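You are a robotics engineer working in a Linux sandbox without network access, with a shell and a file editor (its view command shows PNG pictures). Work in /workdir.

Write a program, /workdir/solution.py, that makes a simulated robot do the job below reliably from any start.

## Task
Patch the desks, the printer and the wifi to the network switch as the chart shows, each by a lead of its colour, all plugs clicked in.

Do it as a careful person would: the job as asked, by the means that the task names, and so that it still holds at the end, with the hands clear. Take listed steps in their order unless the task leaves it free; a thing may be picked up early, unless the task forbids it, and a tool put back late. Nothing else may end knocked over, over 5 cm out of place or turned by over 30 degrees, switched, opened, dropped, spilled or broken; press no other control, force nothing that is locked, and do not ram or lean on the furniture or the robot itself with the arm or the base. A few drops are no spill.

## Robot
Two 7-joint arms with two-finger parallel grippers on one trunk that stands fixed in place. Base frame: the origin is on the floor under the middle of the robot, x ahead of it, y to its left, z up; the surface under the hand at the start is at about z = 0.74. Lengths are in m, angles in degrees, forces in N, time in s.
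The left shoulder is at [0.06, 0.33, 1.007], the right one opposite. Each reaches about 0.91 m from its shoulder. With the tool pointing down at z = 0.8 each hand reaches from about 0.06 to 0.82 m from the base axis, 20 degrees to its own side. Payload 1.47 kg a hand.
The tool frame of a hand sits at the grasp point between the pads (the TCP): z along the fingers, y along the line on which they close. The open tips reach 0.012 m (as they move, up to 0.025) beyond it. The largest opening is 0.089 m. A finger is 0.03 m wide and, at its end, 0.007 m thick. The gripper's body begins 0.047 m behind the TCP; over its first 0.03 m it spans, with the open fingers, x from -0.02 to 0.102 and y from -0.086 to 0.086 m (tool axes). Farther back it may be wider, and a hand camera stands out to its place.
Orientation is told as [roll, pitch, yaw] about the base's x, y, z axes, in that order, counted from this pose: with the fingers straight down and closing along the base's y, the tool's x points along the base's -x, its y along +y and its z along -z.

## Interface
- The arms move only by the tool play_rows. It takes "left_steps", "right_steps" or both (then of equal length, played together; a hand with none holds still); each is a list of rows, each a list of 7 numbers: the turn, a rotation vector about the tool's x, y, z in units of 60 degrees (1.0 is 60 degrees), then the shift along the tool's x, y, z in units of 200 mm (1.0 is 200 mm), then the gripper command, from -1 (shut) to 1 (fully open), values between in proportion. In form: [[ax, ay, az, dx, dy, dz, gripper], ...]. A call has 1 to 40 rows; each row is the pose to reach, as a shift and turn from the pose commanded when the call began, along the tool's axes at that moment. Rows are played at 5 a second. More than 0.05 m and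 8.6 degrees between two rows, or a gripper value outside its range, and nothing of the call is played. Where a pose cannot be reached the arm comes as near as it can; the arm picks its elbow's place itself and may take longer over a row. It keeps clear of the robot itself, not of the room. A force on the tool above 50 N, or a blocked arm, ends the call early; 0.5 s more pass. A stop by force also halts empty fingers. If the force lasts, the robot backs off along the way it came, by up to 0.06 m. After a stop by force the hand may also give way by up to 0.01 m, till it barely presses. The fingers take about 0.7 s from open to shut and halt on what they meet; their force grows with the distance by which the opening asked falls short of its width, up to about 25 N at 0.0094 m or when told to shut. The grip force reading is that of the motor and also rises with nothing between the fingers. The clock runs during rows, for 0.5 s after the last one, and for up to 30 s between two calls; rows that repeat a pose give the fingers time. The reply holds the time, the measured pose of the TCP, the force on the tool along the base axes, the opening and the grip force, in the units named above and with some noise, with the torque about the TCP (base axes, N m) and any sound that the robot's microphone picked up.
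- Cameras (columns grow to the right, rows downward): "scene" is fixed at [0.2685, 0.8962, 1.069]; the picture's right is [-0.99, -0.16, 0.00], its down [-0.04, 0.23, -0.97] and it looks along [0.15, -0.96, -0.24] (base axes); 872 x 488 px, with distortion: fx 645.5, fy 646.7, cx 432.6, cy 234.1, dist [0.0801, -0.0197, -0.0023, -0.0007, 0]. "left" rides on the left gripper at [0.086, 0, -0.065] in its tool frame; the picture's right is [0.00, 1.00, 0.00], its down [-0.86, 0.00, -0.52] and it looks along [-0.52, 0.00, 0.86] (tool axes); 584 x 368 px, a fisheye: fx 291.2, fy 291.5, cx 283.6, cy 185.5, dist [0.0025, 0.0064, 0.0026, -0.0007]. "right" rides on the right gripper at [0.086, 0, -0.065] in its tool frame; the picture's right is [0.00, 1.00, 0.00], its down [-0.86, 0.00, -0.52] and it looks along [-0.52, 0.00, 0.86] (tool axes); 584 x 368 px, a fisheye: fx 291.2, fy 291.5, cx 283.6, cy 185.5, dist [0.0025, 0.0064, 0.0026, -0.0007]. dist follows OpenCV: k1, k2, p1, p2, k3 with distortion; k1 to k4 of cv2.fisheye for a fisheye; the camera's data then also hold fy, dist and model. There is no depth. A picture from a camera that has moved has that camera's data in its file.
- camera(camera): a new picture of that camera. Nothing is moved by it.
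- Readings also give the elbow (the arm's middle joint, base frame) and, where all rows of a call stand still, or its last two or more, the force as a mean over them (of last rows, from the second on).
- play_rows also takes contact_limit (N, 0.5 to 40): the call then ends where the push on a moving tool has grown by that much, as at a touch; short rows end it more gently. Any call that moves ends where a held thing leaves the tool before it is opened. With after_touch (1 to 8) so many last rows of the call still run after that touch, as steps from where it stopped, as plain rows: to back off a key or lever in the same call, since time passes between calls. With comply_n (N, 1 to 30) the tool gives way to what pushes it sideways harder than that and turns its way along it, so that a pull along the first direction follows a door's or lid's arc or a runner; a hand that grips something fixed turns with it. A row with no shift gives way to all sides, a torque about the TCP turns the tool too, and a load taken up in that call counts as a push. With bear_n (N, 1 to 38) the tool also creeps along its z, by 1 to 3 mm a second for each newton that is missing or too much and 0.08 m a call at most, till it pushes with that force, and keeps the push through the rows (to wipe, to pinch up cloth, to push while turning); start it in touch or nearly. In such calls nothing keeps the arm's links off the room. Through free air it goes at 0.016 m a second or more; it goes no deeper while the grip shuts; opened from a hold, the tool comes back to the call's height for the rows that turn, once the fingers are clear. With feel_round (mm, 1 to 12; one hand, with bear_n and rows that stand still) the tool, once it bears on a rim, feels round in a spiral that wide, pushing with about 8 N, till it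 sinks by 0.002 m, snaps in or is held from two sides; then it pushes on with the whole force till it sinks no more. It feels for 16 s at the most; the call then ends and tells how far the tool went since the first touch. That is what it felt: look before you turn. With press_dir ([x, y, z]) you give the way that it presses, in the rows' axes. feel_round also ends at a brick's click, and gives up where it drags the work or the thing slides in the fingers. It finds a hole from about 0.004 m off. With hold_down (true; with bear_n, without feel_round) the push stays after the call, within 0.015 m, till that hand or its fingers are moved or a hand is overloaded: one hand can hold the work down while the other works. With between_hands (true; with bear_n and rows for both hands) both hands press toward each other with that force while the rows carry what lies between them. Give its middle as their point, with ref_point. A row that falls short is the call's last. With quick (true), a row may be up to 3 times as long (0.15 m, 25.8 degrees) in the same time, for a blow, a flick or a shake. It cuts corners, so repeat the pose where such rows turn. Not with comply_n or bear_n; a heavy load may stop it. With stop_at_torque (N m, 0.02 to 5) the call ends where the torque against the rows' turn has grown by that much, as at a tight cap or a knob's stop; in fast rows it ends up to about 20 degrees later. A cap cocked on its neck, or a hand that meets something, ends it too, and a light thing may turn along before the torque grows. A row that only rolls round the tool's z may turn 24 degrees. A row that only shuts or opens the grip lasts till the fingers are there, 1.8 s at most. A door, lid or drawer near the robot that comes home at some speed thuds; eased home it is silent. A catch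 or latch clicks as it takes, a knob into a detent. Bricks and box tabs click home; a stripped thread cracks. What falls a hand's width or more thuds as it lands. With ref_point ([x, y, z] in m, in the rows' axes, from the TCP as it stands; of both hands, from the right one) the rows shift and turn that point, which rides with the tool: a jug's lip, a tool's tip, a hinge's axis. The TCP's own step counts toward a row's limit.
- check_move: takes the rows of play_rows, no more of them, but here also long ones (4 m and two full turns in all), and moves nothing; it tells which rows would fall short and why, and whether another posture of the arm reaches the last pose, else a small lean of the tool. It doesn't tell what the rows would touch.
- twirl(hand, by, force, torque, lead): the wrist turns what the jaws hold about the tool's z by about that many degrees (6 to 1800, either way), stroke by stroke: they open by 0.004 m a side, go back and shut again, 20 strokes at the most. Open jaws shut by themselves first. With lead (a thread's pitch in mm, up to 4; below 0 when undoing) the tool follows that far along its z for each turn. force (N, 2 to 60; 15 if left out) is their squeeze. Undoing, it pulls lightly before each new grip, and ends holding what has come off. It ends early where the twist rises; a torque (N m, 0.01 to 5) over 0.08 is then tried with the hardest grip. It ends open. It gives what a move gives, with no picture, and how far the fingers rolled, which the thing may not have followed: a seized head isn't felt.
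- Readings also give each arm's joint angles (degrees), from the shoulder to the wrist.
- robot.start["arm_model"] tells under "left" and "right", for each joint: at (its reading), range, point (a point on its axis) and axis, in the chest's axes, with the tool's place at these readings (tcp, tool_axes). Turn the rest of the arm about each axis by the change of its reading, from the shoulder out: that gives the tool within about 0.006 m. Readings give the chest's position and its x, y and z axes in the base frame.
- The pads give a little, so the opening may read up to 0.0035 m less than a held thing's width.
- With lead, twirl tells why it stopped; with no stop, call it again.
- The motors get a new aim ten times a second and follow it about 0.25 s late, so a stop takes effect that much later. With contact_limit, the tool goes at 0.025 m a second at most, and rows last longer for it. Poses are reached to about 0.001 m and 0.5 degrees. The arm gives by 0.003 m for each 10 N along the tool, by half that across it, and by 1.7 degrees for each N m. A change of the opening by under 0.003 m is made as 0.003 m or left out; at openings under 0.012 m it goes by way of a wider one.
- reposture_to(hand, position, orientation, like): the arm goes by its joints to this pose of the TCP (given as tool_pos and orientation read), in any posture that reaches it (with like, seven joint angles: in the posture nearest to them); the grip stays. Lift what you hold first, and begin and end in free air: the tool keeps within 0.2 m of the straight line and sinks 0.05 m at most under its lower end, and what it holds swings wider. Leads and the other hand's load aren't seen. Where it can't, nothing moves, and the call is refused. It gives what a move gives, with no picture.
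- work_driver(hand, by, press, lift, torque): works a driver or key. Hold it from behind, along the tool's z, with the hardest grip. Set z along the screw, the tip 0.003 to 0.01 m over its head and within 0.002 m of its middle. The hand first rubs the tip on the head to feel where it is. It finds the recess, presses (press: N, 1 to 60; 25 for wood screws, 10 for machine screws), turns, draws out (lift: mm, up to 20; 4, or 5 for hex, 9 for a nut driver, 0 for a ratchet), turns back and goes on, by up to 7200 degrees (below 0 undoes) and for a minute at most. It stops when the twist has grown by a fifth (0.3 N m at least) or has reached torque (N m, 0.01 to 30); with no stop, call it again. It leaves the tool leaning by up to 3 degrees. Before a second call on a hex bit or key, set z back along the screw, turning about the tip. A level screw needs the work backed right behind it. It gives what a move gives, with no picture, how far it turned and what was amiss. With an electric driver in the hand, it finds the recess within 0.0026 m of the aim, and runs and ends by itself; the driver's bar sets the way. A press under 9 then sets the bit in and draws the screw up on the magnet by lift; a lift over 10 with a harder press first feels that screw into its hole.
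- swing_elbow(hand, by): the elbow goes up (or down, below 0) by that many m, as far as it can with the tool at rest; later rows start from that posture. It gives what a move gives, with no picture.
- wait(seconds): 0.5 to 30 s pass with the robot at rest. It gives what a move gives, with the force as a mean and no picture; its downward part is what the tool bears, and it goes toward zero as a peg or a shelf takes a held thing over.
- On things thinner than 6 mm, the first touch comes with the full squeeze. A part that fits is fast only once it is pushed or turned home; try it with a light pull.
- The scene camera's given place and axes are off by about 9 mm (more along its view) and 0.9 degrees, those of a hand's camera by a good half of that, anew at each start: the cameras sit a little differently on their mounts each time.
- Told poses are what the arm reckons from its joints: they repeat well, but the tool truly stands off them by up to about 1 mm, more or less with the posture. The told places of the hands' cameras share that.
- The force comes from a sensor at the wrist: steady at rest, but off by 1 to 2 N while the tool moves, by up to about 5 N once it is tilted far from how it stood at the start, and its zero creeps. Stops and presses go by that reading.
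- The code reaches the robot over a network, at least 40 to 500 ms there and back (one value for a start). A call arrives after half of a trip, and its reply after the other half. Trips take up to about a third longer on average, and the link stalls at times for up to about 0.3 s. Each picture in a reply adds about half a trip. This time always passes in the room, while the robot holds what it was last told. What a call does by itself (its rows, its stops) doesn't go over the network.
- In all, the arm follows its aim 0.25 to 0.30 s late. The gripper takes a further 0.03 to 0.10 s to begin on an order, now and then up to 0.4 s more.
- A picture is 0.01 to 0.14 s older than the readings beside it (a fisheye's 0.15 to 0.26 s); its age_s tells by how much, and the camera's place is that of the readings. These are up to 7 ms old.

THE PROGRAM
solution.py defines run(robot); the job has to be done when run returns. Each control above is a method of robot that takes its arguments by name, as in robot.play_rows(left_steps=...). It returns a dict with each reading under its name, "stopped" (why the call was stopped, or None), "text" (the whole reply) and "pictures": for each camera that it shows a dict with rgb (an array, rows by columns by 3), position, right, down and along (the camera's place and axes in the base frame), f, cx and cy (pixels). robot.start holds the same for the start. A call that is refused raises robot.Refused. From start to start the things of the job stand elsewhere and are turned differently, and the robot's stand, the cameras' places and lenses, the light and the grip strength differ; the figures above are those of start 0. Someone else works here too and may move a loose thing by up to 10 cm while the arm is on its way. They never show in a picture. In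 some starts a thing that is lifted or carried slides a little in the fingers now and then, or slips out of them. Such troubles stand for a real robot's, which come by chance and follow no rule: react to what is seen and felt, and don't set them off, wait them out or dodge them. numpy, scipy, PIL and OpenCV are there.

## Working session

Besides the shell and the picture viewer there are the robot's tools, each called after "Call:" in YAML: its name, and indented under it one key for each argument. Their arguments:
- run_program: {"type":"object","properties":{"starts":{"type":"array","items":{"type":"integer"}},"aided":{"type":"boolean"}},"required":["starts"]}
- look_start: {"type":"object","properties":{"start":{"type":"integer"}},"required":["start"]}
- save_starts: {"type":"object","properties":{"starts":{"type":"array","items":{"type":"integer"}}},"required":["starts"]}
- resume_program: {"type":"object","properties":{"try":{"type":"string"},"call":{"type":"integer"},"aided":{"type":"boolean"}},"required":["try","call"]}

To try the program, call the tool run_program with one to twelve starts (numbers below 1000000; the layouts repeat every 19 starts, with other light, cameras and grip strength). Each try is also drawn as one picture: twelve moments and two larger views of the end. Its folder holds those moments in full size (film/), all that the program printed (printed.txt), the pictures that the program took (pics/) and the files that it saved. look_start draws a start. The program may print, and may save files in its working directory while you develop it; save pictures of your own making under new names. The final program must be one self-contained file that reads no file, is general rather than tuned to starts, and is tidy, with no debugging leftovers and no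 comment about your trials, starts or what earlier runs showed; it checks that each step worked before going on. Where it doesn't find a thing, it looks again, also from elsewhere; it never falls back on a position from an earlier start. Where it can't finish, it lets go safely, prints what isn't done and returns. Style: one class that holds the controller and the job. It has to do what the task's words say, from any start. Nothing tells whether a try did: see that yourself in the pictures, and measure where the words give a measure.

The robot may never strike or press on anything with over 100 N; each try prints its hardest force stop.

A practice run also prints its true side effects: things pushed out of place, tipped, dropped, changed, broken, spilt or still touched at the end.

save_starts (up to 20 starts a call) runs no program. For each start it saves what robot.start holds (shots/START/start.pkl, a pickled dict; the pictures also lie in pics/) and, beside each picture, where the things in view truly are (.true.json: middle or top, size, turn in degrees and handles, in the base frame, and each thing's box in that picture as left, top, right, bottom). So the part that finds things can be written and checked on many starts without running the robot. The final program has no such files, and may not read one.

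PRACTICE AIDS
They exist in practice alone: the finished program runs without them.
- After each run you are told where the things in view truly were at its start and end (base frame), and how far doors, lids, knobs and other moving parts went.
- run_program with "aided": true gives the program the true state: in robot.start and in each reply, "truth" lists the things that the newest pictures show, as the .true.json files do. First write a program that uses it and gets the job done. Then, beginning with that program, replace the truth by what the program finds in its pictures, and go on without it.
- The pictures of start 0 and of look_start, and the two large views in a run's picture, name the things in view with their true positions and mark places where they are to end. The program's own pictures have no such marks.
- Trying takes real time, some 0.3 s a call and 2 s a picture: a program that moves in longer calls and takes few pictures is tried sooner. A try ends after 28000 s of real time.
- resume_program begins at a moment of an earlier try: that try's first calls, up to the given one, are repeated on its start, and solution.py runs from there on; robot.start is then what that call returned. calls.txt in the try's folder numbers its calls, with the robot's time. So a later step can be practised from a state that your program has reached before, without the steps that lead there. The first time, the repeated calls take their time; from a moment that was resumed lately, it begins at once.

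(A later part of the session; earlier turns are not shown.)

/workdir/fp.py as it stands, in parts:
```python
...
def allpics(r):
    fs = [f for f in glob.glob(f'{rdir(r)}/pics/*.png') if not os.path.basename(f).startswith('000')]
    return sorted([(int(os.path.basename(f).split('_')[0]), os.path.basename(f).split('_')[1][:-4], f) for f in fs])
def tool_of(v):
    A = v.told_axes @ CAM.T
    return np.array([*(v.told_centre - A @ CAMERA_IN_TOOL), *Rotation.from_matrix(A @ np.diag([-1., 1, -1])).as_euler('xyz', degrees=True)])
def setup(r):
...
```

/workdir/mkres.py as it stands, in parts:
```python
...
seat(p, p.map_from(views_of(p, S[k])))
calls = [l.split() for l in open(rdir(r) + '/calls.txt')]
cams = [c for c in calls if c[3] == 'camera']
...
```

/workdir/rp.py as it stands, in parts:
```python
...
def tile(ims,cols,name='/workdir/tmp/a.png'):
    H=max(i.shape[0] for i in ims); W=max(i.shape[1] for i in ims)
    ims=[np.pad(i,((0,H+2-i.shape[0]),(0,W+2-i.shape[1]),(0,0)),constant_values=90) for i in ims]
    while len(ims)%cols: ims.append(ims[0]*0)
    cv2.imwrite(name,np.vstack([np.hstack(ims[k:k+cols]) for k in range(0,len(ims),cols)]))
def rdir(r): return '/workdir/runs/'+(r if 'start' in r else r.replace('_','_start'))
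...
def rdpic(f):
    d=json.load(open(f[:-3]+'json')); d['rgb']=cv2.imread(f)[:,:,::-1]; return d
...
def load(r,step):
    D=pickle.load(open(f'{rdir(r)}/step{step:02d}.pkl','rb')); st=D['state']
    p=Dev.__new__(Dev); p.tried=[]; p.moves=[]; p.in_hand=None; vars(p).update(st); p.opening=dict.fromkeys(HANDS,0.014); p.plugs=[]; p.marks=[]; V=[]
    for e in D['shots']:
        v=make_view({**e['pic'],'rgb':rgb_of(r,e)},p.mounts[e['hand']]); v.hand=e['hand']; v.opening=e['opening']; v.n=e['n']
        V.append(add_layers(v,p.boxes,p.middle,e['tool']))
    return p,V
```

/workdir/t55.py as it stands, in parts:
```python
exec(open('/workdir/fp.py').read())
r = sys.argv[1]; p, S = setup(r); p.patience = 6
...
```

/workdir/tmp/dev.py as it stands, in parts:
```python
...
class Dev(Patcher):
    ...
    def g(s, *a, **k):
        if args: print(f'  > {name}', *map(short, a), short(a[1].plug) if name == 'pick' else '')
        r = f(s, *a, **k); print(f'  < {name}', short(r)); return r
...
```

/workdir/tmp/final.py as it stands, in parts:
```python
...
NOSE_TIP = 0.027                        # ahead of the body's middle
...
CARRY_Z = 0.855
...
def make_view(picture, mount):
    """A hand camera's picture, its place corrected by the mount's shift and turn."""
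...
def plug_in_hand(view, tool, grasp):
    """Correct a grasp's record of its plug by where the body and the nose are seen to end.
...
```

View /workdir/tmp/a197.png

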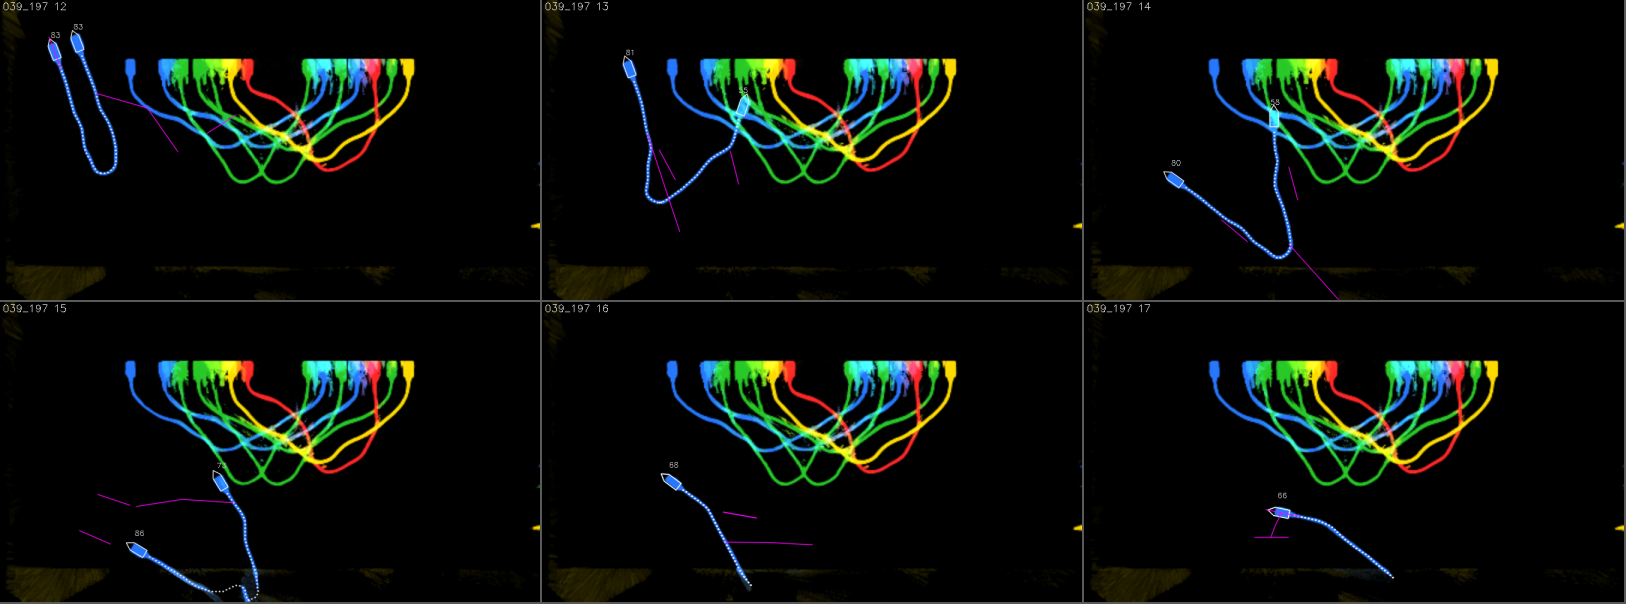

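View /workdir/tmp/a202.png

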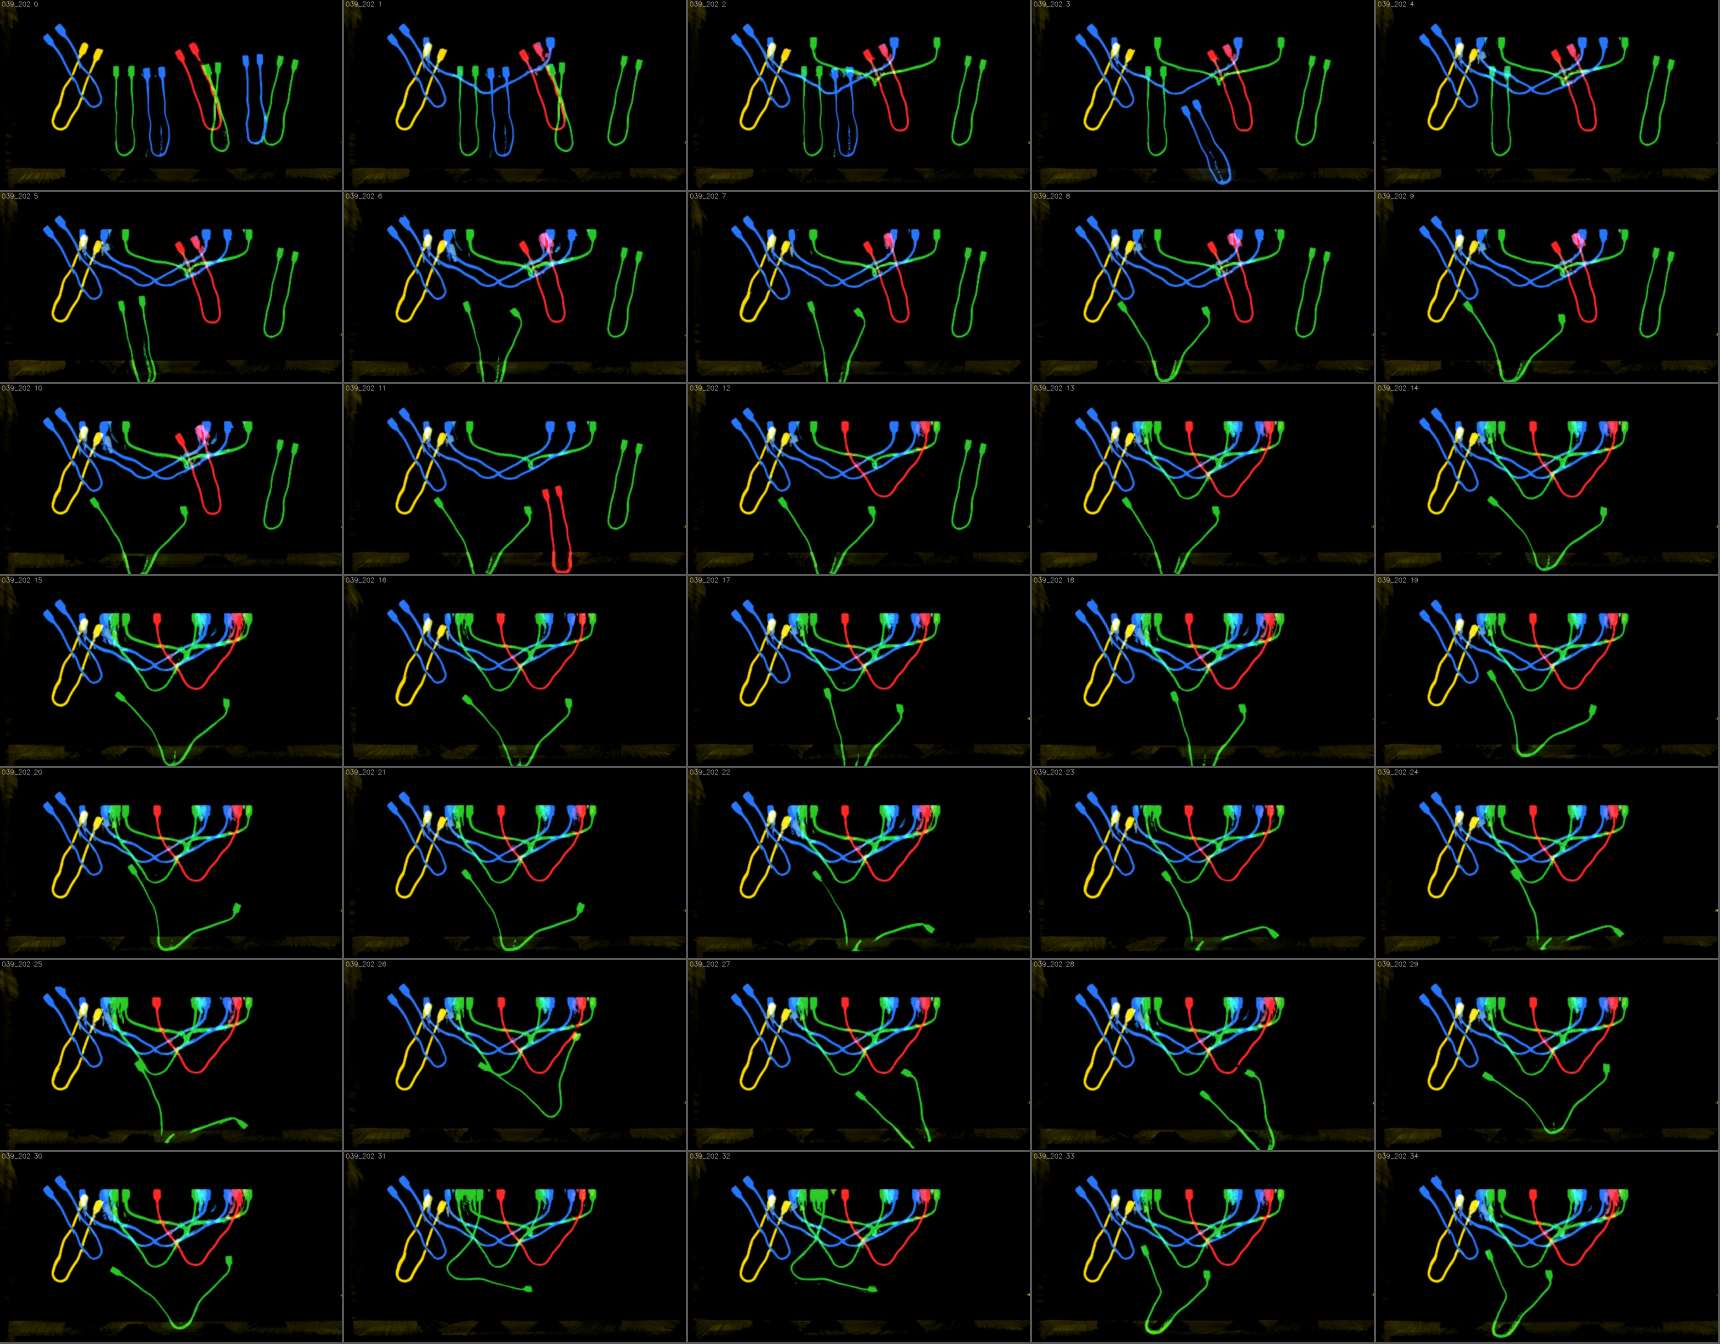

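```bash
cd /workdir && sed -n 150,469p src/c_leads.py
```

```text
    """A plug's forward, left and up; a pose is its body's middle and its roll, pitch and heading."""
    return Rotation.from_euler("xyz", poses[..., 3:], degrees=True).as_matrix()


@functools.cache
def plug_probes():
    """Spots on the edges of a plug's body, the edges' ways, and weighted spots along its middle."""
    spots, runs = [], []
    for run, count in enumerate((6, 4, 2)):
        for signs in itertools.product((-1.0, 1.0), repeat=2):
            spots += [np.insert(signs, run, along) for along in np.linspace(-0.75, 0.75, count)]
            runs += [np.eye(3)[run]] * count
    body = lattice([-0.008, 0, 0.008], [-0.003, 0.003], [0.0])
    boot = lattice([-0.018, -0.022, -0.026, -0.030], [0.0], [0.0])
    nose = lattice([0.019, 0.022], [-0.003, 0.003], [0.0])
    return np.array(spots), np.array(runs), np.vstack([body, boot, nose]), np.repeat([1 / 6, 1 / 4, -1 / 4], [6, 4, 4])


def plug_scores(views, colour, poses):
    """How well plugs at these poses fill a colour's outlines in the views, up to 1."""
    spots, runs, core, core_weights = plug_probes()
    outward = spots * (1 - runs)
    bands = np.resize([0.002, 0.0008], len(spots))[:, None]
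    axes, centres = plug_axes(poses), poses[:, None, :3]
    total, weight = 0.0, 0.0
    for view in views:
        camera = (view.centre - centres) @ axes
        facing = (outward * camera > BODY / 2) & (outward < [1, 2, 2])      # the nose hides the front
        on_outline = facing.sum(-1) == 1
        normal = np.cross(runs, camera)
        normal *= (np.sign((normal * outward).sum(-1)) / (np.linalg.norm(normal, axis=-1) + 1e-9))[..., None]
        local = np.concatenate([spots * BODY / 2 - bands * normal, spots * BODY / 2 + bands * normal,
                                np.broadcast_to(core, (len(poses), *core.shape))], axis=1)
        colours, seen = colours_at(view, centres + local @ axes.transpose(0, 2, 1))
        shown = (2.5 * colours[..., colour] - 0.8).clip(0, 1)
        inside, outside, middle = np.split(shown, [len(spots), 2 * len(spots)], axis=1)
        contrast = ((inside - outside) * on_outline).sum(1) / np.maximum(on_outline.sum(1), 1)
        usable = seen.all(1) * (0.1 / np.linalg.norm(view.centre - centres[:, 0], axis=1)) ** 2
        total, weight = total + usable * (0.6 * contrast + 0.2 * middle @ core_weights), weight + usable
    return total / (weight + 1e-9)


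def fit_plug(views, colour, pose, spread, rounds):
    """Refine a plug's pose by drawing poses around the best ones, in the nearest views that show it."""
    around = pose[:3] + lattice([-0.02, 0.02], [-0.02, 0.02], [0.0])
    costs = [np.linalg.norm(view.centre - pose[:3]) - 0.2 * colours_at(view, around)[1].mean() for view in views]
    views = [views[k] for k in np.argsort(costs)[:4]]
    draw = np.random.default_rng(0)
    spread = spread * np.array([0.002, 0.002, 0.002, 0, 5, 7])
    for _ in range(rounds):
        poses = pose + spread * draw.standard_normal((72, 6))
        poses[0] = pose
        poses[:, 2] = np.maximum(poses[:, 2], TABLE_Z - 0.0005 + np.abs(plug_axes(poses)[:, 2]) @ BODY / 2)
        best = poses[np.argsort(-plug_scores(views, colour, poses))[:9]]
        pose, spread = best.mean(0), 0.35 * spread + 0.75 * best.std(0)
    return SimpleNamespace(colour=colour, pose=pose, score=plug_scores(views, colour, pose[None])[0])


def plug_in_hand(view, tool, grasp):
    """Correct a grasp's record of its plug by where the body and the nose are seen to end.

    The camera looks along the plug from above: a nose that is lower seems shorter.
    """
    along = np.arange(0, 0.035, 0.0001)
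    strip = lattice(-grasp.ahead - along, np.linspace(-0.004, 0.004, 9), [grasp.below - BODY[2] / 2])
    pixels = project(view, tool[:3] + strip @ tool_axes(*tool[3:]).T)
    colours = lookup(view.rgb, pixels).reshape(len(along), -1, 3).mean(1)
    tint = colours / (colours.sum(1, keepdims=True) + 1) - 1 / 3
    body = tint[:40].mean(0)
    change = np.linalg.norm(gaussian_filter1d(colours, 5, axis=0, order=1), axis=1)
    front = along[np.argmax(tint @ body < 0.5 * body @ body)]
    front = along[np.argmax(change * (np.abs(along - front) < 0.0025))]
    tip = along[np.argmax(change * (np.abs(along - front - 0.0095) < 0.006))]
    grasp.pitch = (0.0093 - tip + front) / 0.00042
    miss = front - BODY[0] / 2 + 0.00026 * grasp.pitch
    grasp.ahead, grasp.below = grasp.ahead + 0.45 * miss, grasp.below - 0.4 * miss


def overlap(plug, other):
    """Whether two poses are too close for two plugs."""
    return np.all(np.abs((other[:3] - plug[:3]) @ plug_axes(plug * [1, 1, 1, 0, 1, 1])) < [0.028, 0.0085, 0.012])


def solid_plug(bench, colour, pose, spread, rounds):
    """A fitted plug whose score is lessened by the share of its body that is seen to be empty."""
    plug = fit_plug(bench.views, colour, pose, spread, rounds)
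    body = lattice([-0.008, 0, 0.008], [-0.004, 0, 0.004], [-0.003, 0.003])
    plug.score *= min(filled_at(bench, plug.pose[:3] + body @ plug_axes(plug.pose).T).mean() / 0.85, 1) ** 2
    return plug


def find_plugs(bench, colour, count, seated):
    """The likeliest loose plugs of a colour, at most so many, given the seated plugs' poses."""
    offsets = lattice(*[bench.cell[0] * np.arange(-15, 16)] * 2)
    headings = np.arange(-180, 180, 15)
    layers = np.ascontiguousarray(bench.grid[:, :, 1::2, colour])
    matches, levels = [], []
    for heading in headings:
        along, across = offsets @ direction(heading)[:2], np.abs(offsets @ direction(heading + 90)[:2])
        match = match_shape(layers, (((np.abs(along) < 0.012) & (across < 0.0065), 1.0),
                                     ((along < -0.014) & (across < 0.0022), 0.25),
                                     ((along > 0.016) & (along < 0.026) & (across < 0.0065), -0.4),
                                     ((np.abs(along) < 0.022) & (np.abs(across - 0.011) < 0.002), -0.3)))
        matches.append(match.max(-1))
        levels.append(np.uint8(1 + 2 * match.argmax(-1)))
    matches = np.array(matches)
    rough = []
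    while len(rough) < 4 * count + 4 and matches.max() > 0.45:
        turn, i, j = np.unravel_index(matches.argmax(), matches.shape)
        matches[np.abs(wrap(headings - headings[turn])) < 50, max(i - 5, 0):i + 6, max(j - 5, 0):j + 7] = 0
        pose = np.array([*(bench.low + bench.cell * [i, j, levels[turn][i, j]]), 0, 0, headings[turn]])
        if not any(overlap(other, pose) for other in seated):
            rough.append(solid_plug(bench, colour, pose, 1.0, 2))
    plugs = []
    for plug in sorted(rough, key=lambda plug: -plug.score):
        if len(plugs) <= count and not any(overlap(other.pose, plug.pose) for other in plugs):
            plug = solid_plug(bench, colour, plug.pose, 0.7, 4)
            if plug.score > 0.25 and not any(overlap(other, plug.pose) for other in seated + [p.pose for p in plugs]):
                plugs.append(plug)
    return sorted(plugs, key=lambda plug: -plug.score)[:count]


# ---------------------------------------------------------------- cords

def trace_cord(bench, colour, start, heading):
    """Follow a cord for about half its length, keeping many guesses.

    Gives, for the last few steps, the guesses' paths, headings and costs. A cord that starts on
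    the table is not sought up among the patched ones, and one that hangs over the edge may not show.
    """
    plans = bench.plans
    if start[2] < TABLE_Z + 0.012:
        plans = np.where(bench.off_arcs[..., None] < 0.025, bench.low_plans, plans)
    plan = cv2.GaussianBlur(np.maximum(plans[..., colour], 0.5 * plans.max(-1)), (0, 0), 0.7) * 1.15
    plan = np.pad(plan[1:-1, 1:-1], 1)
    turns = np.array([0, 6, -6, 14, -14, 25, -25, 40, -40, 60, -60])
    paths, headings, costs = start[None, None, :2], np.array([heading]), np.zeros(1)
    half = round(CORD_LENGTH / 2 / CORD_STEP)
    guesses = []
    for step in range(half + 2):
        parents = np.repeat(np.arange(len(costs)), len(turns))
        headings = (headings[:, None] + turns).ravel()
        strides = CORD_STEP * np.column_stack([np.cos(np.radians(headings)), np.sin(np.radians(headings))])
        ends = paths[parents, -1] + strides
        shown = (plan_at(bench, plan, ends) + plan_at(bench, plan, ends - strides / 2)) / 2
        shown = np.maximum(shown, 0.6 * (ends[:, 0] < bench.edge))
        stiffness = 0.8 if step < half - 9 else 0.2
        costs = (costs[:, None] + stiffness * (turns / 30) ** 2).ravel() + 1 - shown.clip(0, 1)
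        order = np.argsort(costs)
        cells = np.column_stack([ends / 0.003, headings / 20]).round()[order] @ [1e6, 1e3, 1]
        kept = order[np.sort(np.unique(cells, return_index=True)[1])[:400]]
        paths = np.concatenate([paths[parents[kept]], ends[kept, None]], axis=1)
        headings, costs = headings[kept], costs[kept]
        if step >= half - 3:
            guesses += zip(paths[:200], headings, costs + 0.3 * (half - step))
    return guesses


def trace_from(bench, plug):
    return trace_cord(bench, plug.colour, plug.pose[:3] - BOOT_END * plug_axes(plug.pose)[:, 0], plug.pose[5] + 180)


def join_cords(first, second):
    """The cost of two traces being the halves of one cord, and the two halves."""
    (ends, headings, costs), (other_ends, other_headings, other_costs) = (
        map(np.array, zip(*[(path[-1], heading, cost) for path, heading, cost in guesses]))
        for guesses in (first, second))
    gaps = np.hypot(ends[:, None, 0] - other_ends[:, 0], ends[:, None, 1] - other_ends[:, 1])
    kinks = 1 + np.cos(np.radians(headings[:, None] - other_headings))
    total = costs[:, None] + other_costs + gaps / 0.004 + 2 * kinks
    i, j = np.unravel_index(total.argmin(), total.shape)
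    return total[i, j], first[i][0], second[j][0]


def pairings(items):
    """All ways to pair some of the items."""
    if len(items) < 2:
        return [[]]
    first, *rest = items
    return pairings(rest) + [[(first, other), *pairs]
                             for other in rest for pairs in pairings([k for k in rest if k != other])]


def pair_plugs(bench, plugs, complete):
    """The pairs among a colour's plugs that share a cord, and whether each is beyond doubt.

    Each paired plug gets its half of the cord. If no plug is missing, a poorly seen cord will do.
    """
    traces = [trace_from(bench, plug) for plug in plugs]
    joins = {(i, j): join_cords(traces[i], traces[j]) for i, j in itertools.combinations(range(len(plugs)), 2)}
    ranked = sorted((sum(min(joins[pair][0], 60) - (80 if complete else 28) for pair in pairs), pairs)
                    for pairs in pairings(range(len(plugs))))
    for i, j in ranked[0][1]:
        plugs[i].cord, plugs[j].cord = joins[i, j][1:]
        yield plugs[i], plugs[j], next(cost for cost, pairs in ranked if (i, j) not in pairs) > ranked[0][0] + 4


def retraces(path, leads):
    """Whether most of a path runs along the cord of one of these leads."""
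    return any(np.mean(np.linalg.norm(path[:, None] - lead.cord, axis=-1).min(1) < 0.004) > 0.75 for lead in leads)


def guess_end(bench, colour, apex, start, heading, leads):
    """A guess of the plug that a cord leads to from its bend; none if the cord is lost or is one of these leads'."""
    path, _, cost = min(trace_cord(bench, colour, np.array([*start, TABLE_Z]), heading), key=lambda guess: guess[2])
    path = path[:np.linalg.norm(path - apex, axis=1).argmax() + 1]
    if cost < 15 and len(path) > 24 and path[-1, 0] > bench.edge and not retraces(path, leads):
        pose = np.array([*path[-1], TABLE_Z, 0, 0, heading_of(path[-1] - path[-4])])
        return SimpleNamespace(colour=colour, pose=pose, score=0, cord=np.vstack([path[-3:0:-1], apex]))
    return None


def find_stray(bench, colour, leads):
    """Find a further lead, whose plugs do not show, by its bend; give guesses of the plugs, or none."""
    plan = bench.low_plans[..., colour].copy()
    plan -= cv2.dilate(cv2.erode(plan, np.ones((4, 4), np.uint8)), np.ones((6, 6), np.uint8))       # plugs
    for lead in leads:
        cv2.polylines(plan, [plan_cells(bench, lead.cord)], False, 0, 5)
    offsets = lattice(*[bench.cell[0] * np.arange(-25, 26)] * 2)
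    bends = []
    for heading, radius in itertools.product(range(-180, 180, 15), (0.007, 0.011, 0.016, 0.023)):
        along, across = offsets @ direction(heading)[:2], offsets @ direction(heading + 90)[:2]
        off = np.hypot(np.minimum(along, 0), across) - radius
        match = match_shape(plan.clip(0), (((np.abs(off) < 0.0015) & (along < 0), 0.6),
                                           ((np.abs(off) < 0.002) & (np.abs(along - 0.015) < 0.015), 0.4),
                                           ((np.abs(np.abs(off) - 0.007) < 0.0015) & (along < 0), -0.6)))
        bends.append((match.max(), heading, radius, np.unravel_index(match.argmax(), match.shape)))
    for match, heading, radius, cell in sorted(bends, reverse=True)[:8]:
        apex = (bench.low + bench.cell * [*cell, 0] - radius * direction(heading))[:2]
        starts = {side: apex + 0.76 * radius * direction(heading + side * 67)[:2] for side in (1, -1)}
        plugs = [guess_end(bench, colour, apex, start, heading + side * 45, leads) for side, start in starts.items()]
        if match > 0.3 and all(plugs) and np.linalg.norm(plugs[0].pose[:2] - plugs[1].pose[:2]) < 0.13:
            return plugs
    return []


def find_half(bench, plugs, leads):
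    """Follow the cord of a plug that has no partner round its bend; give the plug and a guess of the other, or none."""
    for plug in plugs:
        if not hasattr(plug, "cord"):
            path, heading, cost = min(trace_from(bench, plug), key=lambda guess: guess[2])
            if (plug.score > 0.55 or cost < 15) and not retraces(path, leads):
                plug.cord = path
                return [plug, guess_end(bench, plug.colour, path[-1], path[-1], heading, leads) or plug]
    return []


def cord_heights(bench, colour, path):
    """The height of a cord along a path; not a number where it does not show."""
    heights = bench.low[2] + bench.cell[2] * np.arange(bench.filled.shape[2])
    columns = filled_at(bench, np.stack(np.broadcast_arrays(path[:, :1], path[:, 1:], heights), -1), colour) ** 3
    return np.where(columns.max(1) > 0.06, columns @ heights / (columns.sum(1) + 1e-9), np.nan)


def crossing_places(path, other):
    """The pairs of indices at which two paths cross, in order along the first."""
    def straddles(a, b):
        runs, offsets = np.diff(a, axis=0)[:, None], b - a[:-1, None]
        return np.diff(runs[..., 0] * offsets[..., 1] > runs[..., 1] * offsets[..., 0], axis=1)

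    return np.argwhere(straddles(path, other) & straddles(other, path).T)


def crossings(bench, lead, other, end=None):
    """Where two leads, or two legs, clearly cross: the index along each, and whether the first is the lower.

    The upper cord lies higher, and its colour runs on unbroken.
    """
    gaps = np.linalg.norm(lead.cord[:end, None] - other.cord[:end], axis=-1)
    distinct = 0.008 if lead.colour == other.colour else 0
    found = []
    for place in crossing_places(lead.cord[:end], other.cord[:end]):
        heights = []
        for part, apart, k in zip((lead, other), (gaps.min(1), gaps.min(0)), place):
            beside = [i for i in np.argsort(np.abs(np.arange(len(apart)) - k - 0.5)) if apart[i] > distinct][:4] or [k]
            height = np.nan_to_num(cord_heights(bench, part.colour, part.cord[beside]), nan=TABLE_Z).mean()
            through = part.cord[max(k - 1, 0):k + 3]
            unbroken = plan_at(bench, bench.plans, np.linspace(through[:-1], through[1:], 4))[..., part.colour].min()
            heights.append(height + 0.0065 * unbroken * (not distinct))
        if abs(heights[0] - heights[1]) > 0.0011:
            found.append((*place, heights[0] < heights[1]))
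    return found


def underneath(crossed):
    return sum(lower for _, _, lower in crossed)


def essential(crossed):
    """The crossings but for those where a cord runs along another, over it and back."""
    kept = []
    for i, j, lower in crossed:
        if (kept and kept[-1][2] == lower and abs(i - kept[-1][0] - abs(j - kept[-1][1])) <= 3
                and all(below == lower for _, k, below in crossed if (k - j) * (k - kept[-1][1]) < 0)):
            kept.pop()
        else:
            kept.append((i, j, lower))
    return kept


def weave(crossed):
    """By how many crossings two leads are woven together; by none if one can be lifted off the other."""
    kept = essential(crossed)
    return len(kept) if 0 < underneath(kept) < len(kept) else 0


def spread_of(poses, bend):
    """The angle from a lead's right plug to its left one, seen from its bend."""
    left, right = (heading_of(pose[:2] - bend) for pose in poses)
    return wrap(left - right)


def make_lead(plug, other, sure):
    """A loose lead, with a plug for each hand and its line from the left plug to the right one."""
    bend = (plug.cord[-1] + other.cord[-1]) / 2
    ends = (plug, other) if spread_of([plug.pose, other.pose], bend) > 0 else (other, plug)
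    through_plug = CORD_STEP * np.arange(6, 0, -1)[:, None]
    left, right = (np.vstack([end.cord[0] + through_plug * direction(end.pose[5])[:2], end.cord]) for end in ends)
    return SimpleNamespace(colour=plug.colour, bend=bend, cord=np.vstack([left, right[::-1]]), sure=sure, job=None,
                           plugs=dict(zip(HANDS, ends)))
```

```bash
cd /workdir && ls runs/039_start202/pics | grep png | awk -F_ '$1>=392 && $1<=541' | tr '\n' ' '; python3 - <<'EOF'
exec(open('/workdir/fp.py').read())
r='039_202'
calls=[l.rstrip() for l in open(rdir(r)+'/calls.txt')]
cams=[c for c in calls if c.split()[3]=='camera']
P=allpics(r); idx={q[0]:int(c.split()[0]) for q,c in zip(P,cams)}
a,b=idx[379],idx[541]
print(a,b)
for c in calls[a+13:b][:12]: print(c[:200])
p,S=setup(r)
ins=set(q[0] for s in S for q in s)
rest=[q for q in P if q[0] not in ins and q[0]>379]
ims=[]
for n,h,f in rest:
    t=tool_of(make_view(rdpic(f),p.mounts[h]))
    if h=='right' and t[2]<0.87:
        im=cv2.imread(f)[130:368,170:400].copy(); cv2.putText(im,f'{n} {t[0]:.2f} {t[2]:.3f} {t[5]:.0f}',(2,14),0,0.5,(0,0,255),1); ims.append(im)
print(len(ims)); tile(ims[:35],7)
EOF
```

```text
392_right.png 396_right.png 404_left.png 406_left.png 408_left.png 410_left.png 414_left.png 424_right.png 541_left.png 334 489
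348 616.5 s play_rows
349 618.9 s play_rows
350 619.1 s camera
351 620.2 s play_rows
352 624.3 s play_rows
353 625.5 s play_rows
354 628.3 s play_rows
355 631.1 s play_rows
356 634.5 s play_rows
357 637.0 s play_rows
358 637.2 s camera
359 639.1 s play_rows
35
```

View /workdir/tmp/a.png

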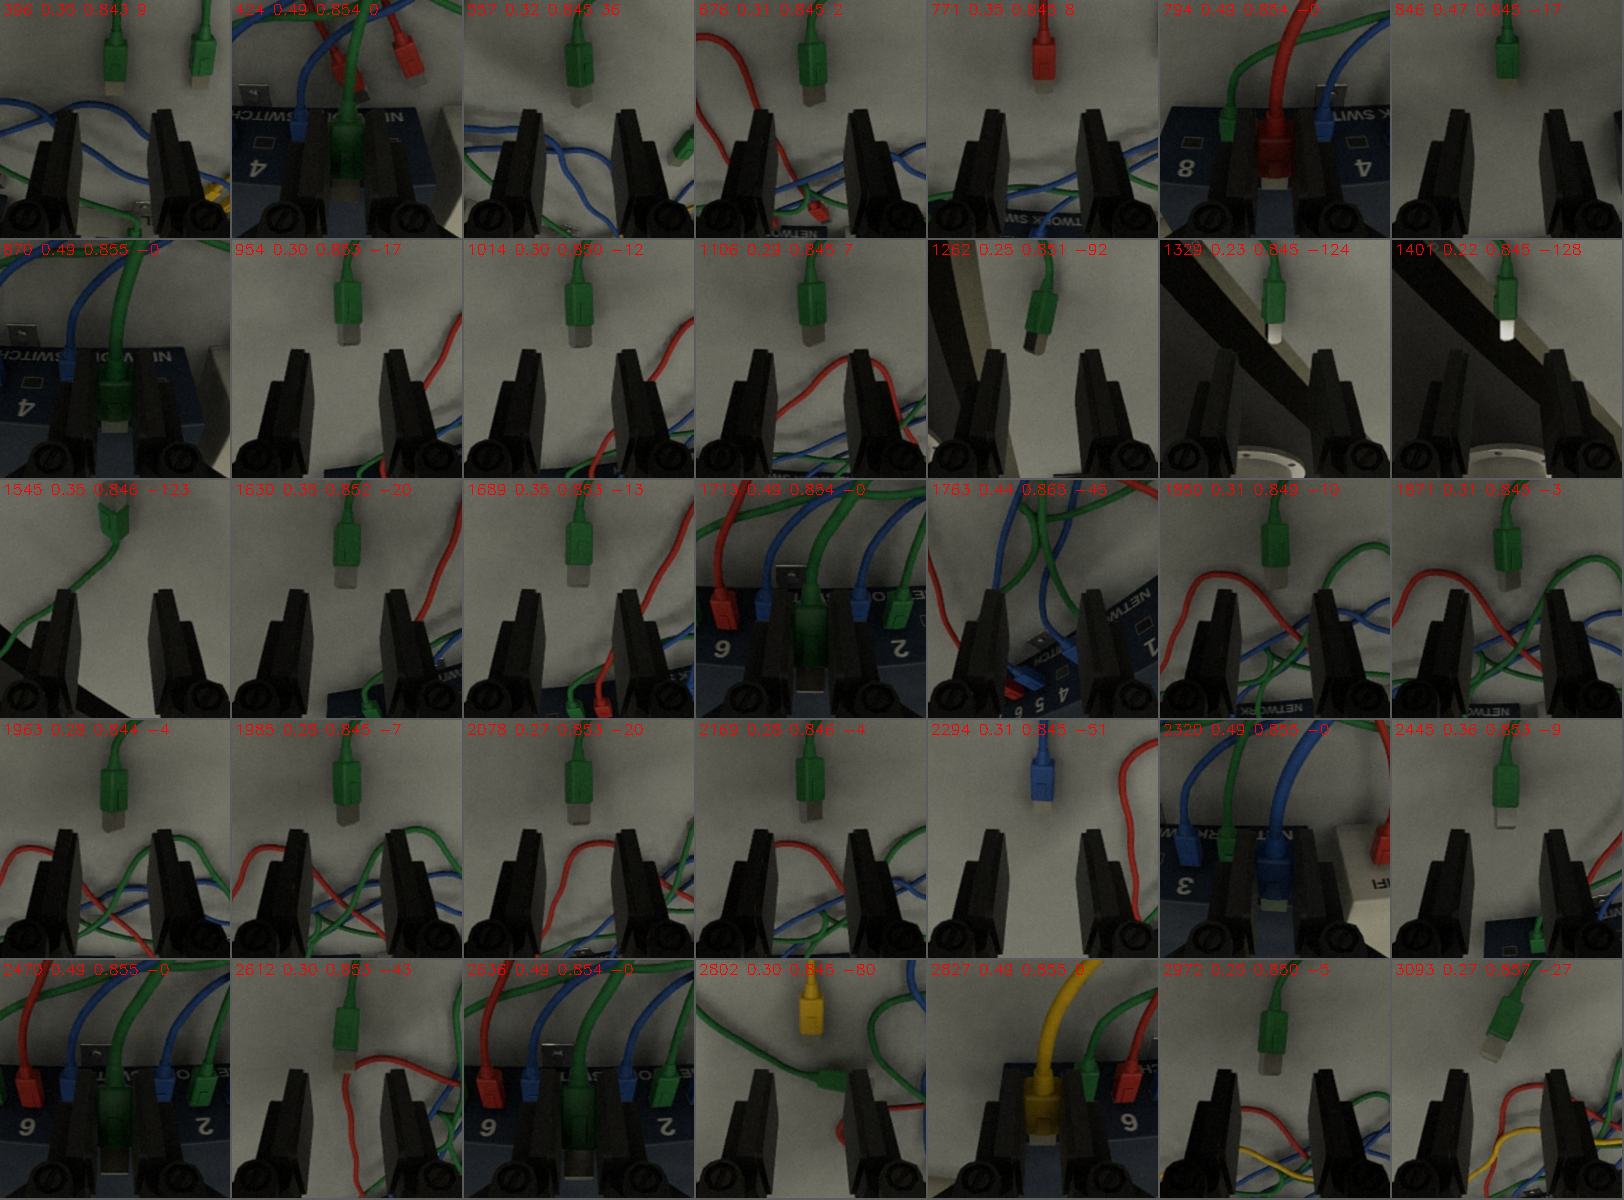

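```bash
cd /workdir && cat > t57.py <<'EOF'
exec(open('/workdir/fp.py').read())
# collect in-hand pictures of final-build runs
out=[]
for r in sys.argv[2:]:
    p,S=setup(r); P=allpics(r)
    calls=[l.split() for l in open(rdir(r)+'/calls.txt')]
    cams=[int(c[0]) for c in calls if c[3]=='camera']+[len(calls)]
    ins=set(q[0] for s in S for q in s)
    for i,(n,h,f) in enumerate(P):
        if n in ins or i<11: continue
        v=make_view(rdpic(f),p.mounts[h]); t=tool_of(v)
        if abs(t[2]-CARRY_Z)<0.002 and abs(t[5])<2.5 and abs(t[0]-p.middle[0]+0.06)<0.008:
            v.rgb=np.uint8(v.rgb); out.append((r,n,h,v,t,cams[i+1]-cams[i],p.middle[0]-t[0]-0.024-NOSE_TIP))
pickle.dump(out,open(sys.argv[1],'wb'))
EOF
(python3 t57.py tmp/ih_a.pkl 039_202 039_192 039_196 039_197 039_199 039_200 &  python3 t57.py tmp/ih_b.pkl 039_201 039_203 039_205 039_207 039_208 & wait)
cat > t58.py <<'EOF'
exec(open('/workdir/fp.py').read())
D=sum((pickle.load(open(f,'rb')) for f in sorted(glob.glob('tmp/ih_?.pkl'))),[])
last=None
for r,n,h,v,t,nc,ahead in D:
    v.rgb=np.float32(v.rgb); g=SimpleNamespace(ahead=0.0085,below=0.0235,pitch=0); plug_in_hand(v,t,g)
    if r!=last: print('\n'+r,end=': '); last=r
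    print(f'{n}{h[0]}:p{g.pitch:.0f},a{g.ahead*1000:.0f},c{nc}',end=' ')
EOF
python3 t58.py
```

```text
039_202: 88l:p-1,a8,c15 105r:p0,a9,c16 180l:p-5,a9,c46 311r:p-0,a7,c14 326l:p-0,a7,c17 424r:p9,a9,c112 781l:p-7,a6,c13 794r:p-0,a8,c17 856l:p-0,a9,c14 870r:p-0,a9,c18 1700l:p-4,a7,c13 1713r:p3,a11,c34 2304l:p1,a8,c16 2320r:p-0,a8,c29 2455l:p-2,a7,c15 2470r:p0,a11,c40 2622l:p2,a8,c14 2636r:p5,a13,c32 2813l:p-0,a7,c14 2827r:p3,a7,c18 3103l:p-1,a8,c137 
039_192: 222l:p-0,a8,c13 236r:p0,a10,c14 298r:p0,a9,c13 311l:p0,a7,c15 406r:p0,a9,c13 420l:p1,a8,c16 514l:p1,a8,c15 529r:p-0,a9,c17 624l:p1,a8,c14 638r:p-1,a8,c19 844l:p0,a8,c14 858r:p5,a7,c17 920l:p-1,a8,c15 935r:p-1,a9,c16 995l:p0,a8,c20 1015r:p-0,a8,c17 
039_196: 192l:p-0,a8,c13 206r:p1,a9,c16 303l:p-1,a7,c13 317r:p0,a9,c16 478l:p-0,a7,c12 491r:p4,a9,c16 584l:p-0,a7,c13 597r:p2,a10,c15 690l:p1,a7,c13 703r:p1,a8,c15 920r:p0,a9,c13 933l:p1,a7,c17 1028l:p-0,a7,c14 1042r:p1,a9,c15 1147r:p1,a9,c24 
039_197: 157r:p-3,a11,c15 174l:p2,a7,c18 241r:p-0,a9,c13 254l:p2,a8,c16 318r:p-0,a9,c13 332l:p1,a7,c16 427r:p-0,a9,c32 570l:p1,a8,c14 585r:p-1,a7,c16 679r:p-1,a8,c15 694l:p1,a7,c18 788l:p2,a8,c13 802r:p-0,a9,c17 
039_199: 97r:p0,a9,c18 168r:p-0,a8,c14 333r:p-1,a8,c17 445r:p0,a9,c16 541r:p1,a8,c14 662r:p-0,a9,c16 873r:p1,a8,c17 
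039_200: 88l:p1,a7,c13 103r:p-0,a7,c15 210r:p-1,a8,c14 225l:p-0,a9,c16 322r:p-2,a8,c13 336l:p1,a8,c15 397l:p0,a8,c26 502r:p-1,a9,c14 516l:p1,a7,c16 641l:p-0,a6,c15 656r:p-2,a8,c19 784r:p-1,a9,c15 799l:p0,a8,c16 995r:p-5,a7,c46 
039_201: 88l:p1,a6,c15 105r:p-1,a8,c18 176r:p-0,a9,c13 190l:p1,a7,c18 292l:p1,a7,c14 306r:p-1,a8,c15 380r:p-1,a8,c16 477r:p-2,a8,c15 492l:p1,a8,c15 585l:p1,a7,c15 600r:p-1,a8,c18 727l:p0,a8,c16 744r:p-1,a9,c17 805l:p1,a8,c15 821r:p1,a9,c17 
039_203: 121r:p2,a9,c13 135l:p2,a8,c16 236l:p-2,a8,c13 249r:p-2,a9,c17 348l:p-3,a9,c15 364r:p-1,a8,c17 461l:p1,a9,c14 475r:p-5,a8,c16 603r:p-5,a11,c14 617l:p1,a8,c15 799l:p1,a7,c14 814r:p-2,a7,c16 1063l:p-1,a7,c17 1080r:p-1,a9,c15 1573l:p-2,a8,c29 1602r:p-7,a8,c16 
039_205: 86r:p-1,a11,c13 101l:p1,a8,c16 205r:p-1,a8,c15 222l:p0,a8,c16 320r:p-1,a9,c13 333l:p0,a8,c16 579l:p1,a9,c30 748l:p0,a8,c14 762r:p0,a8,c16 823l:p1,a7,c14 837r:p-0,a11,c18 931l:p1,a8,c14 946r:p-1,a8,c19 1071l:p0,a8,c14 1085r:p5,a10,c17 
039_207: 157l:p-1,a8,c14 172r:p-1,a9,c14 329l:p3,a9,c13 343r:p5,a7,c18 441l:p-2,a7,c15 456r:p-0,a8,c14 548l:p1,a8,c14 563r:p5,a6,c16 657l:p2,a10,c14 671r:p-2,a8,c16 764r:p-0,a11,c14 778l:p-0,a7,c17 897r:p-3,a9,c13 910l:p1,a7,c17 1004r:p5,a6,c14 1018l:p1,a8,c16 
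039_208: 88r:p-1,a11,c15 105l:p-0,a8,c16 210l:p-0,a8,c14 225r:p-1,a8,c16 324l:p-2,a8,c13 337r:p-1,a8,c17 434r:p-0,a8,c14 448l:p-0,a7,c16 542r:p0,a9,c15 557l:p-0,a8,c16 652l:p-2,a8,c13 665r:p-0,a9,c17 790l:p-1,a8,c13 803r:p1,a10,c16 896l:p-0,a8,c14 910r:p-3,a8,c17 
```

```bash
cd /workdir && cat > t59.py <<'EOF'
exec(open('/workdir/fp.py').read())
D=sum((pickle.load(open(f,'rb')) for f in sorted(glob.glob('tmp/ih_?.pkl'))),[])
want=[a.split(':') for a in sys.argv[1:]]
ims=[]
for w in want:
  for r,n,h,v,t,nc,ahead in D:
    if r.endswith(w[0]) and n==int(w[1]):
        v.rgb=np.float32(v.rgb); g=SimpleNamespace(ahead=0.0085,below=0.0235,pitch=0); plug_in_hand(v,t,g)
        c=v.rgb[200:360,235:335,::-1]; c=np.uint8((255*(c/np.percentile(c,99.5))**0.6).clip(0,255))
        im=cv2.resize(c,None,fx=2.7,fy=2.7,interpolation=cv2.INTER_CUBIC); cv2.putText(im,f'{r[4:]} {n}{h[0]} p{g.pitch:.0f} c{nc}',(2,16),0,0.55,(0,255,255),1); ims.append(im)
tile(ims,6)
EOF
python3 t59.py 202:424 202:311 202:870 202:1713 202:2470 202:2636 202:3103 202:180 200:995 192:858 207:343 203:1602; sed -n 365,490p runs/039_start202/calls.txt | awk '{printf "%s:%s ", $1,$2}'; ls runs/039_start202/film
```

```text
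365:648.6 366:650.9 367:651.1 368:653.1 369:658.2 370:659.5 371:662.9 372:666.2 373:669.8 374:671.3 375:679.2 376:680.1 377:680.4 378:682.6 379:684.9 380:686.3 381:687.6 382:688.6 383:689.5 384:691.4 385:692.6 386:693.9 387:694.9 388:696.6 389:698.2 390:699.5 391:700.5 392:702.2 393:704.2 394:705.7 395:706.6 396:707.6 397:709.6 398:711.0 399:712.5 400:713.4 401:715.2 402:716.5 403:718.1 404:719.0 405:719.9 406:721.8 407:723.2 408:724.5 409:725.4 410:727.2 411:728.3 412:729.7 413:730.6 414:731.6 415:733.5 416:734.8 417:736.3 418:737.2 419:739.0 420:740.3 421:741.8 422:742.7 423:744.5 424:746.2 425:747.6 426:748.5 427:749.4 428:751.4 429:753.4 430:754.9 431:756.4 432:759.0 433:760.3 434:761.2 435:762.2 436:764.1 437:765.2 438:766.8 439:767.7 440:768.6 441:770.7 442:772.0 443:773.4 444:774.3 445:775.2 446:777.2 447:778.7 448:780.4 449:781.3 450:783.2 451:784.5 452:785.9 453:786.8 454:787.7 455:788.7 456:790.0 457:791.9 458:793.2 459:794.8 460:795.7 461:796.7 462:797.6 463:798.8 464:800.1 465:801.4 466:803.2 467:804.3 468:805.2 469:808.2 470:811.4 471:816.7 472:824.6 473:831.4 474:834.4 475:835.3 476:836.5 477:837.9 478:839.2 479:842.0 480:846.2 481:847.2 482:848.3 483:849.8 484:850.9 485:854.3 486:855.8 487:859.1 488:861.8 489:862.0 490:862.4 00_0s.png
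01_108s.png
02_217s.png
03_555s.png
04_945s.png
05_1459s.png
06_1991s.png
07_2715s.png
08_3338s.png
09_4109s.png
10_4799s.png
11_5673s.png
```

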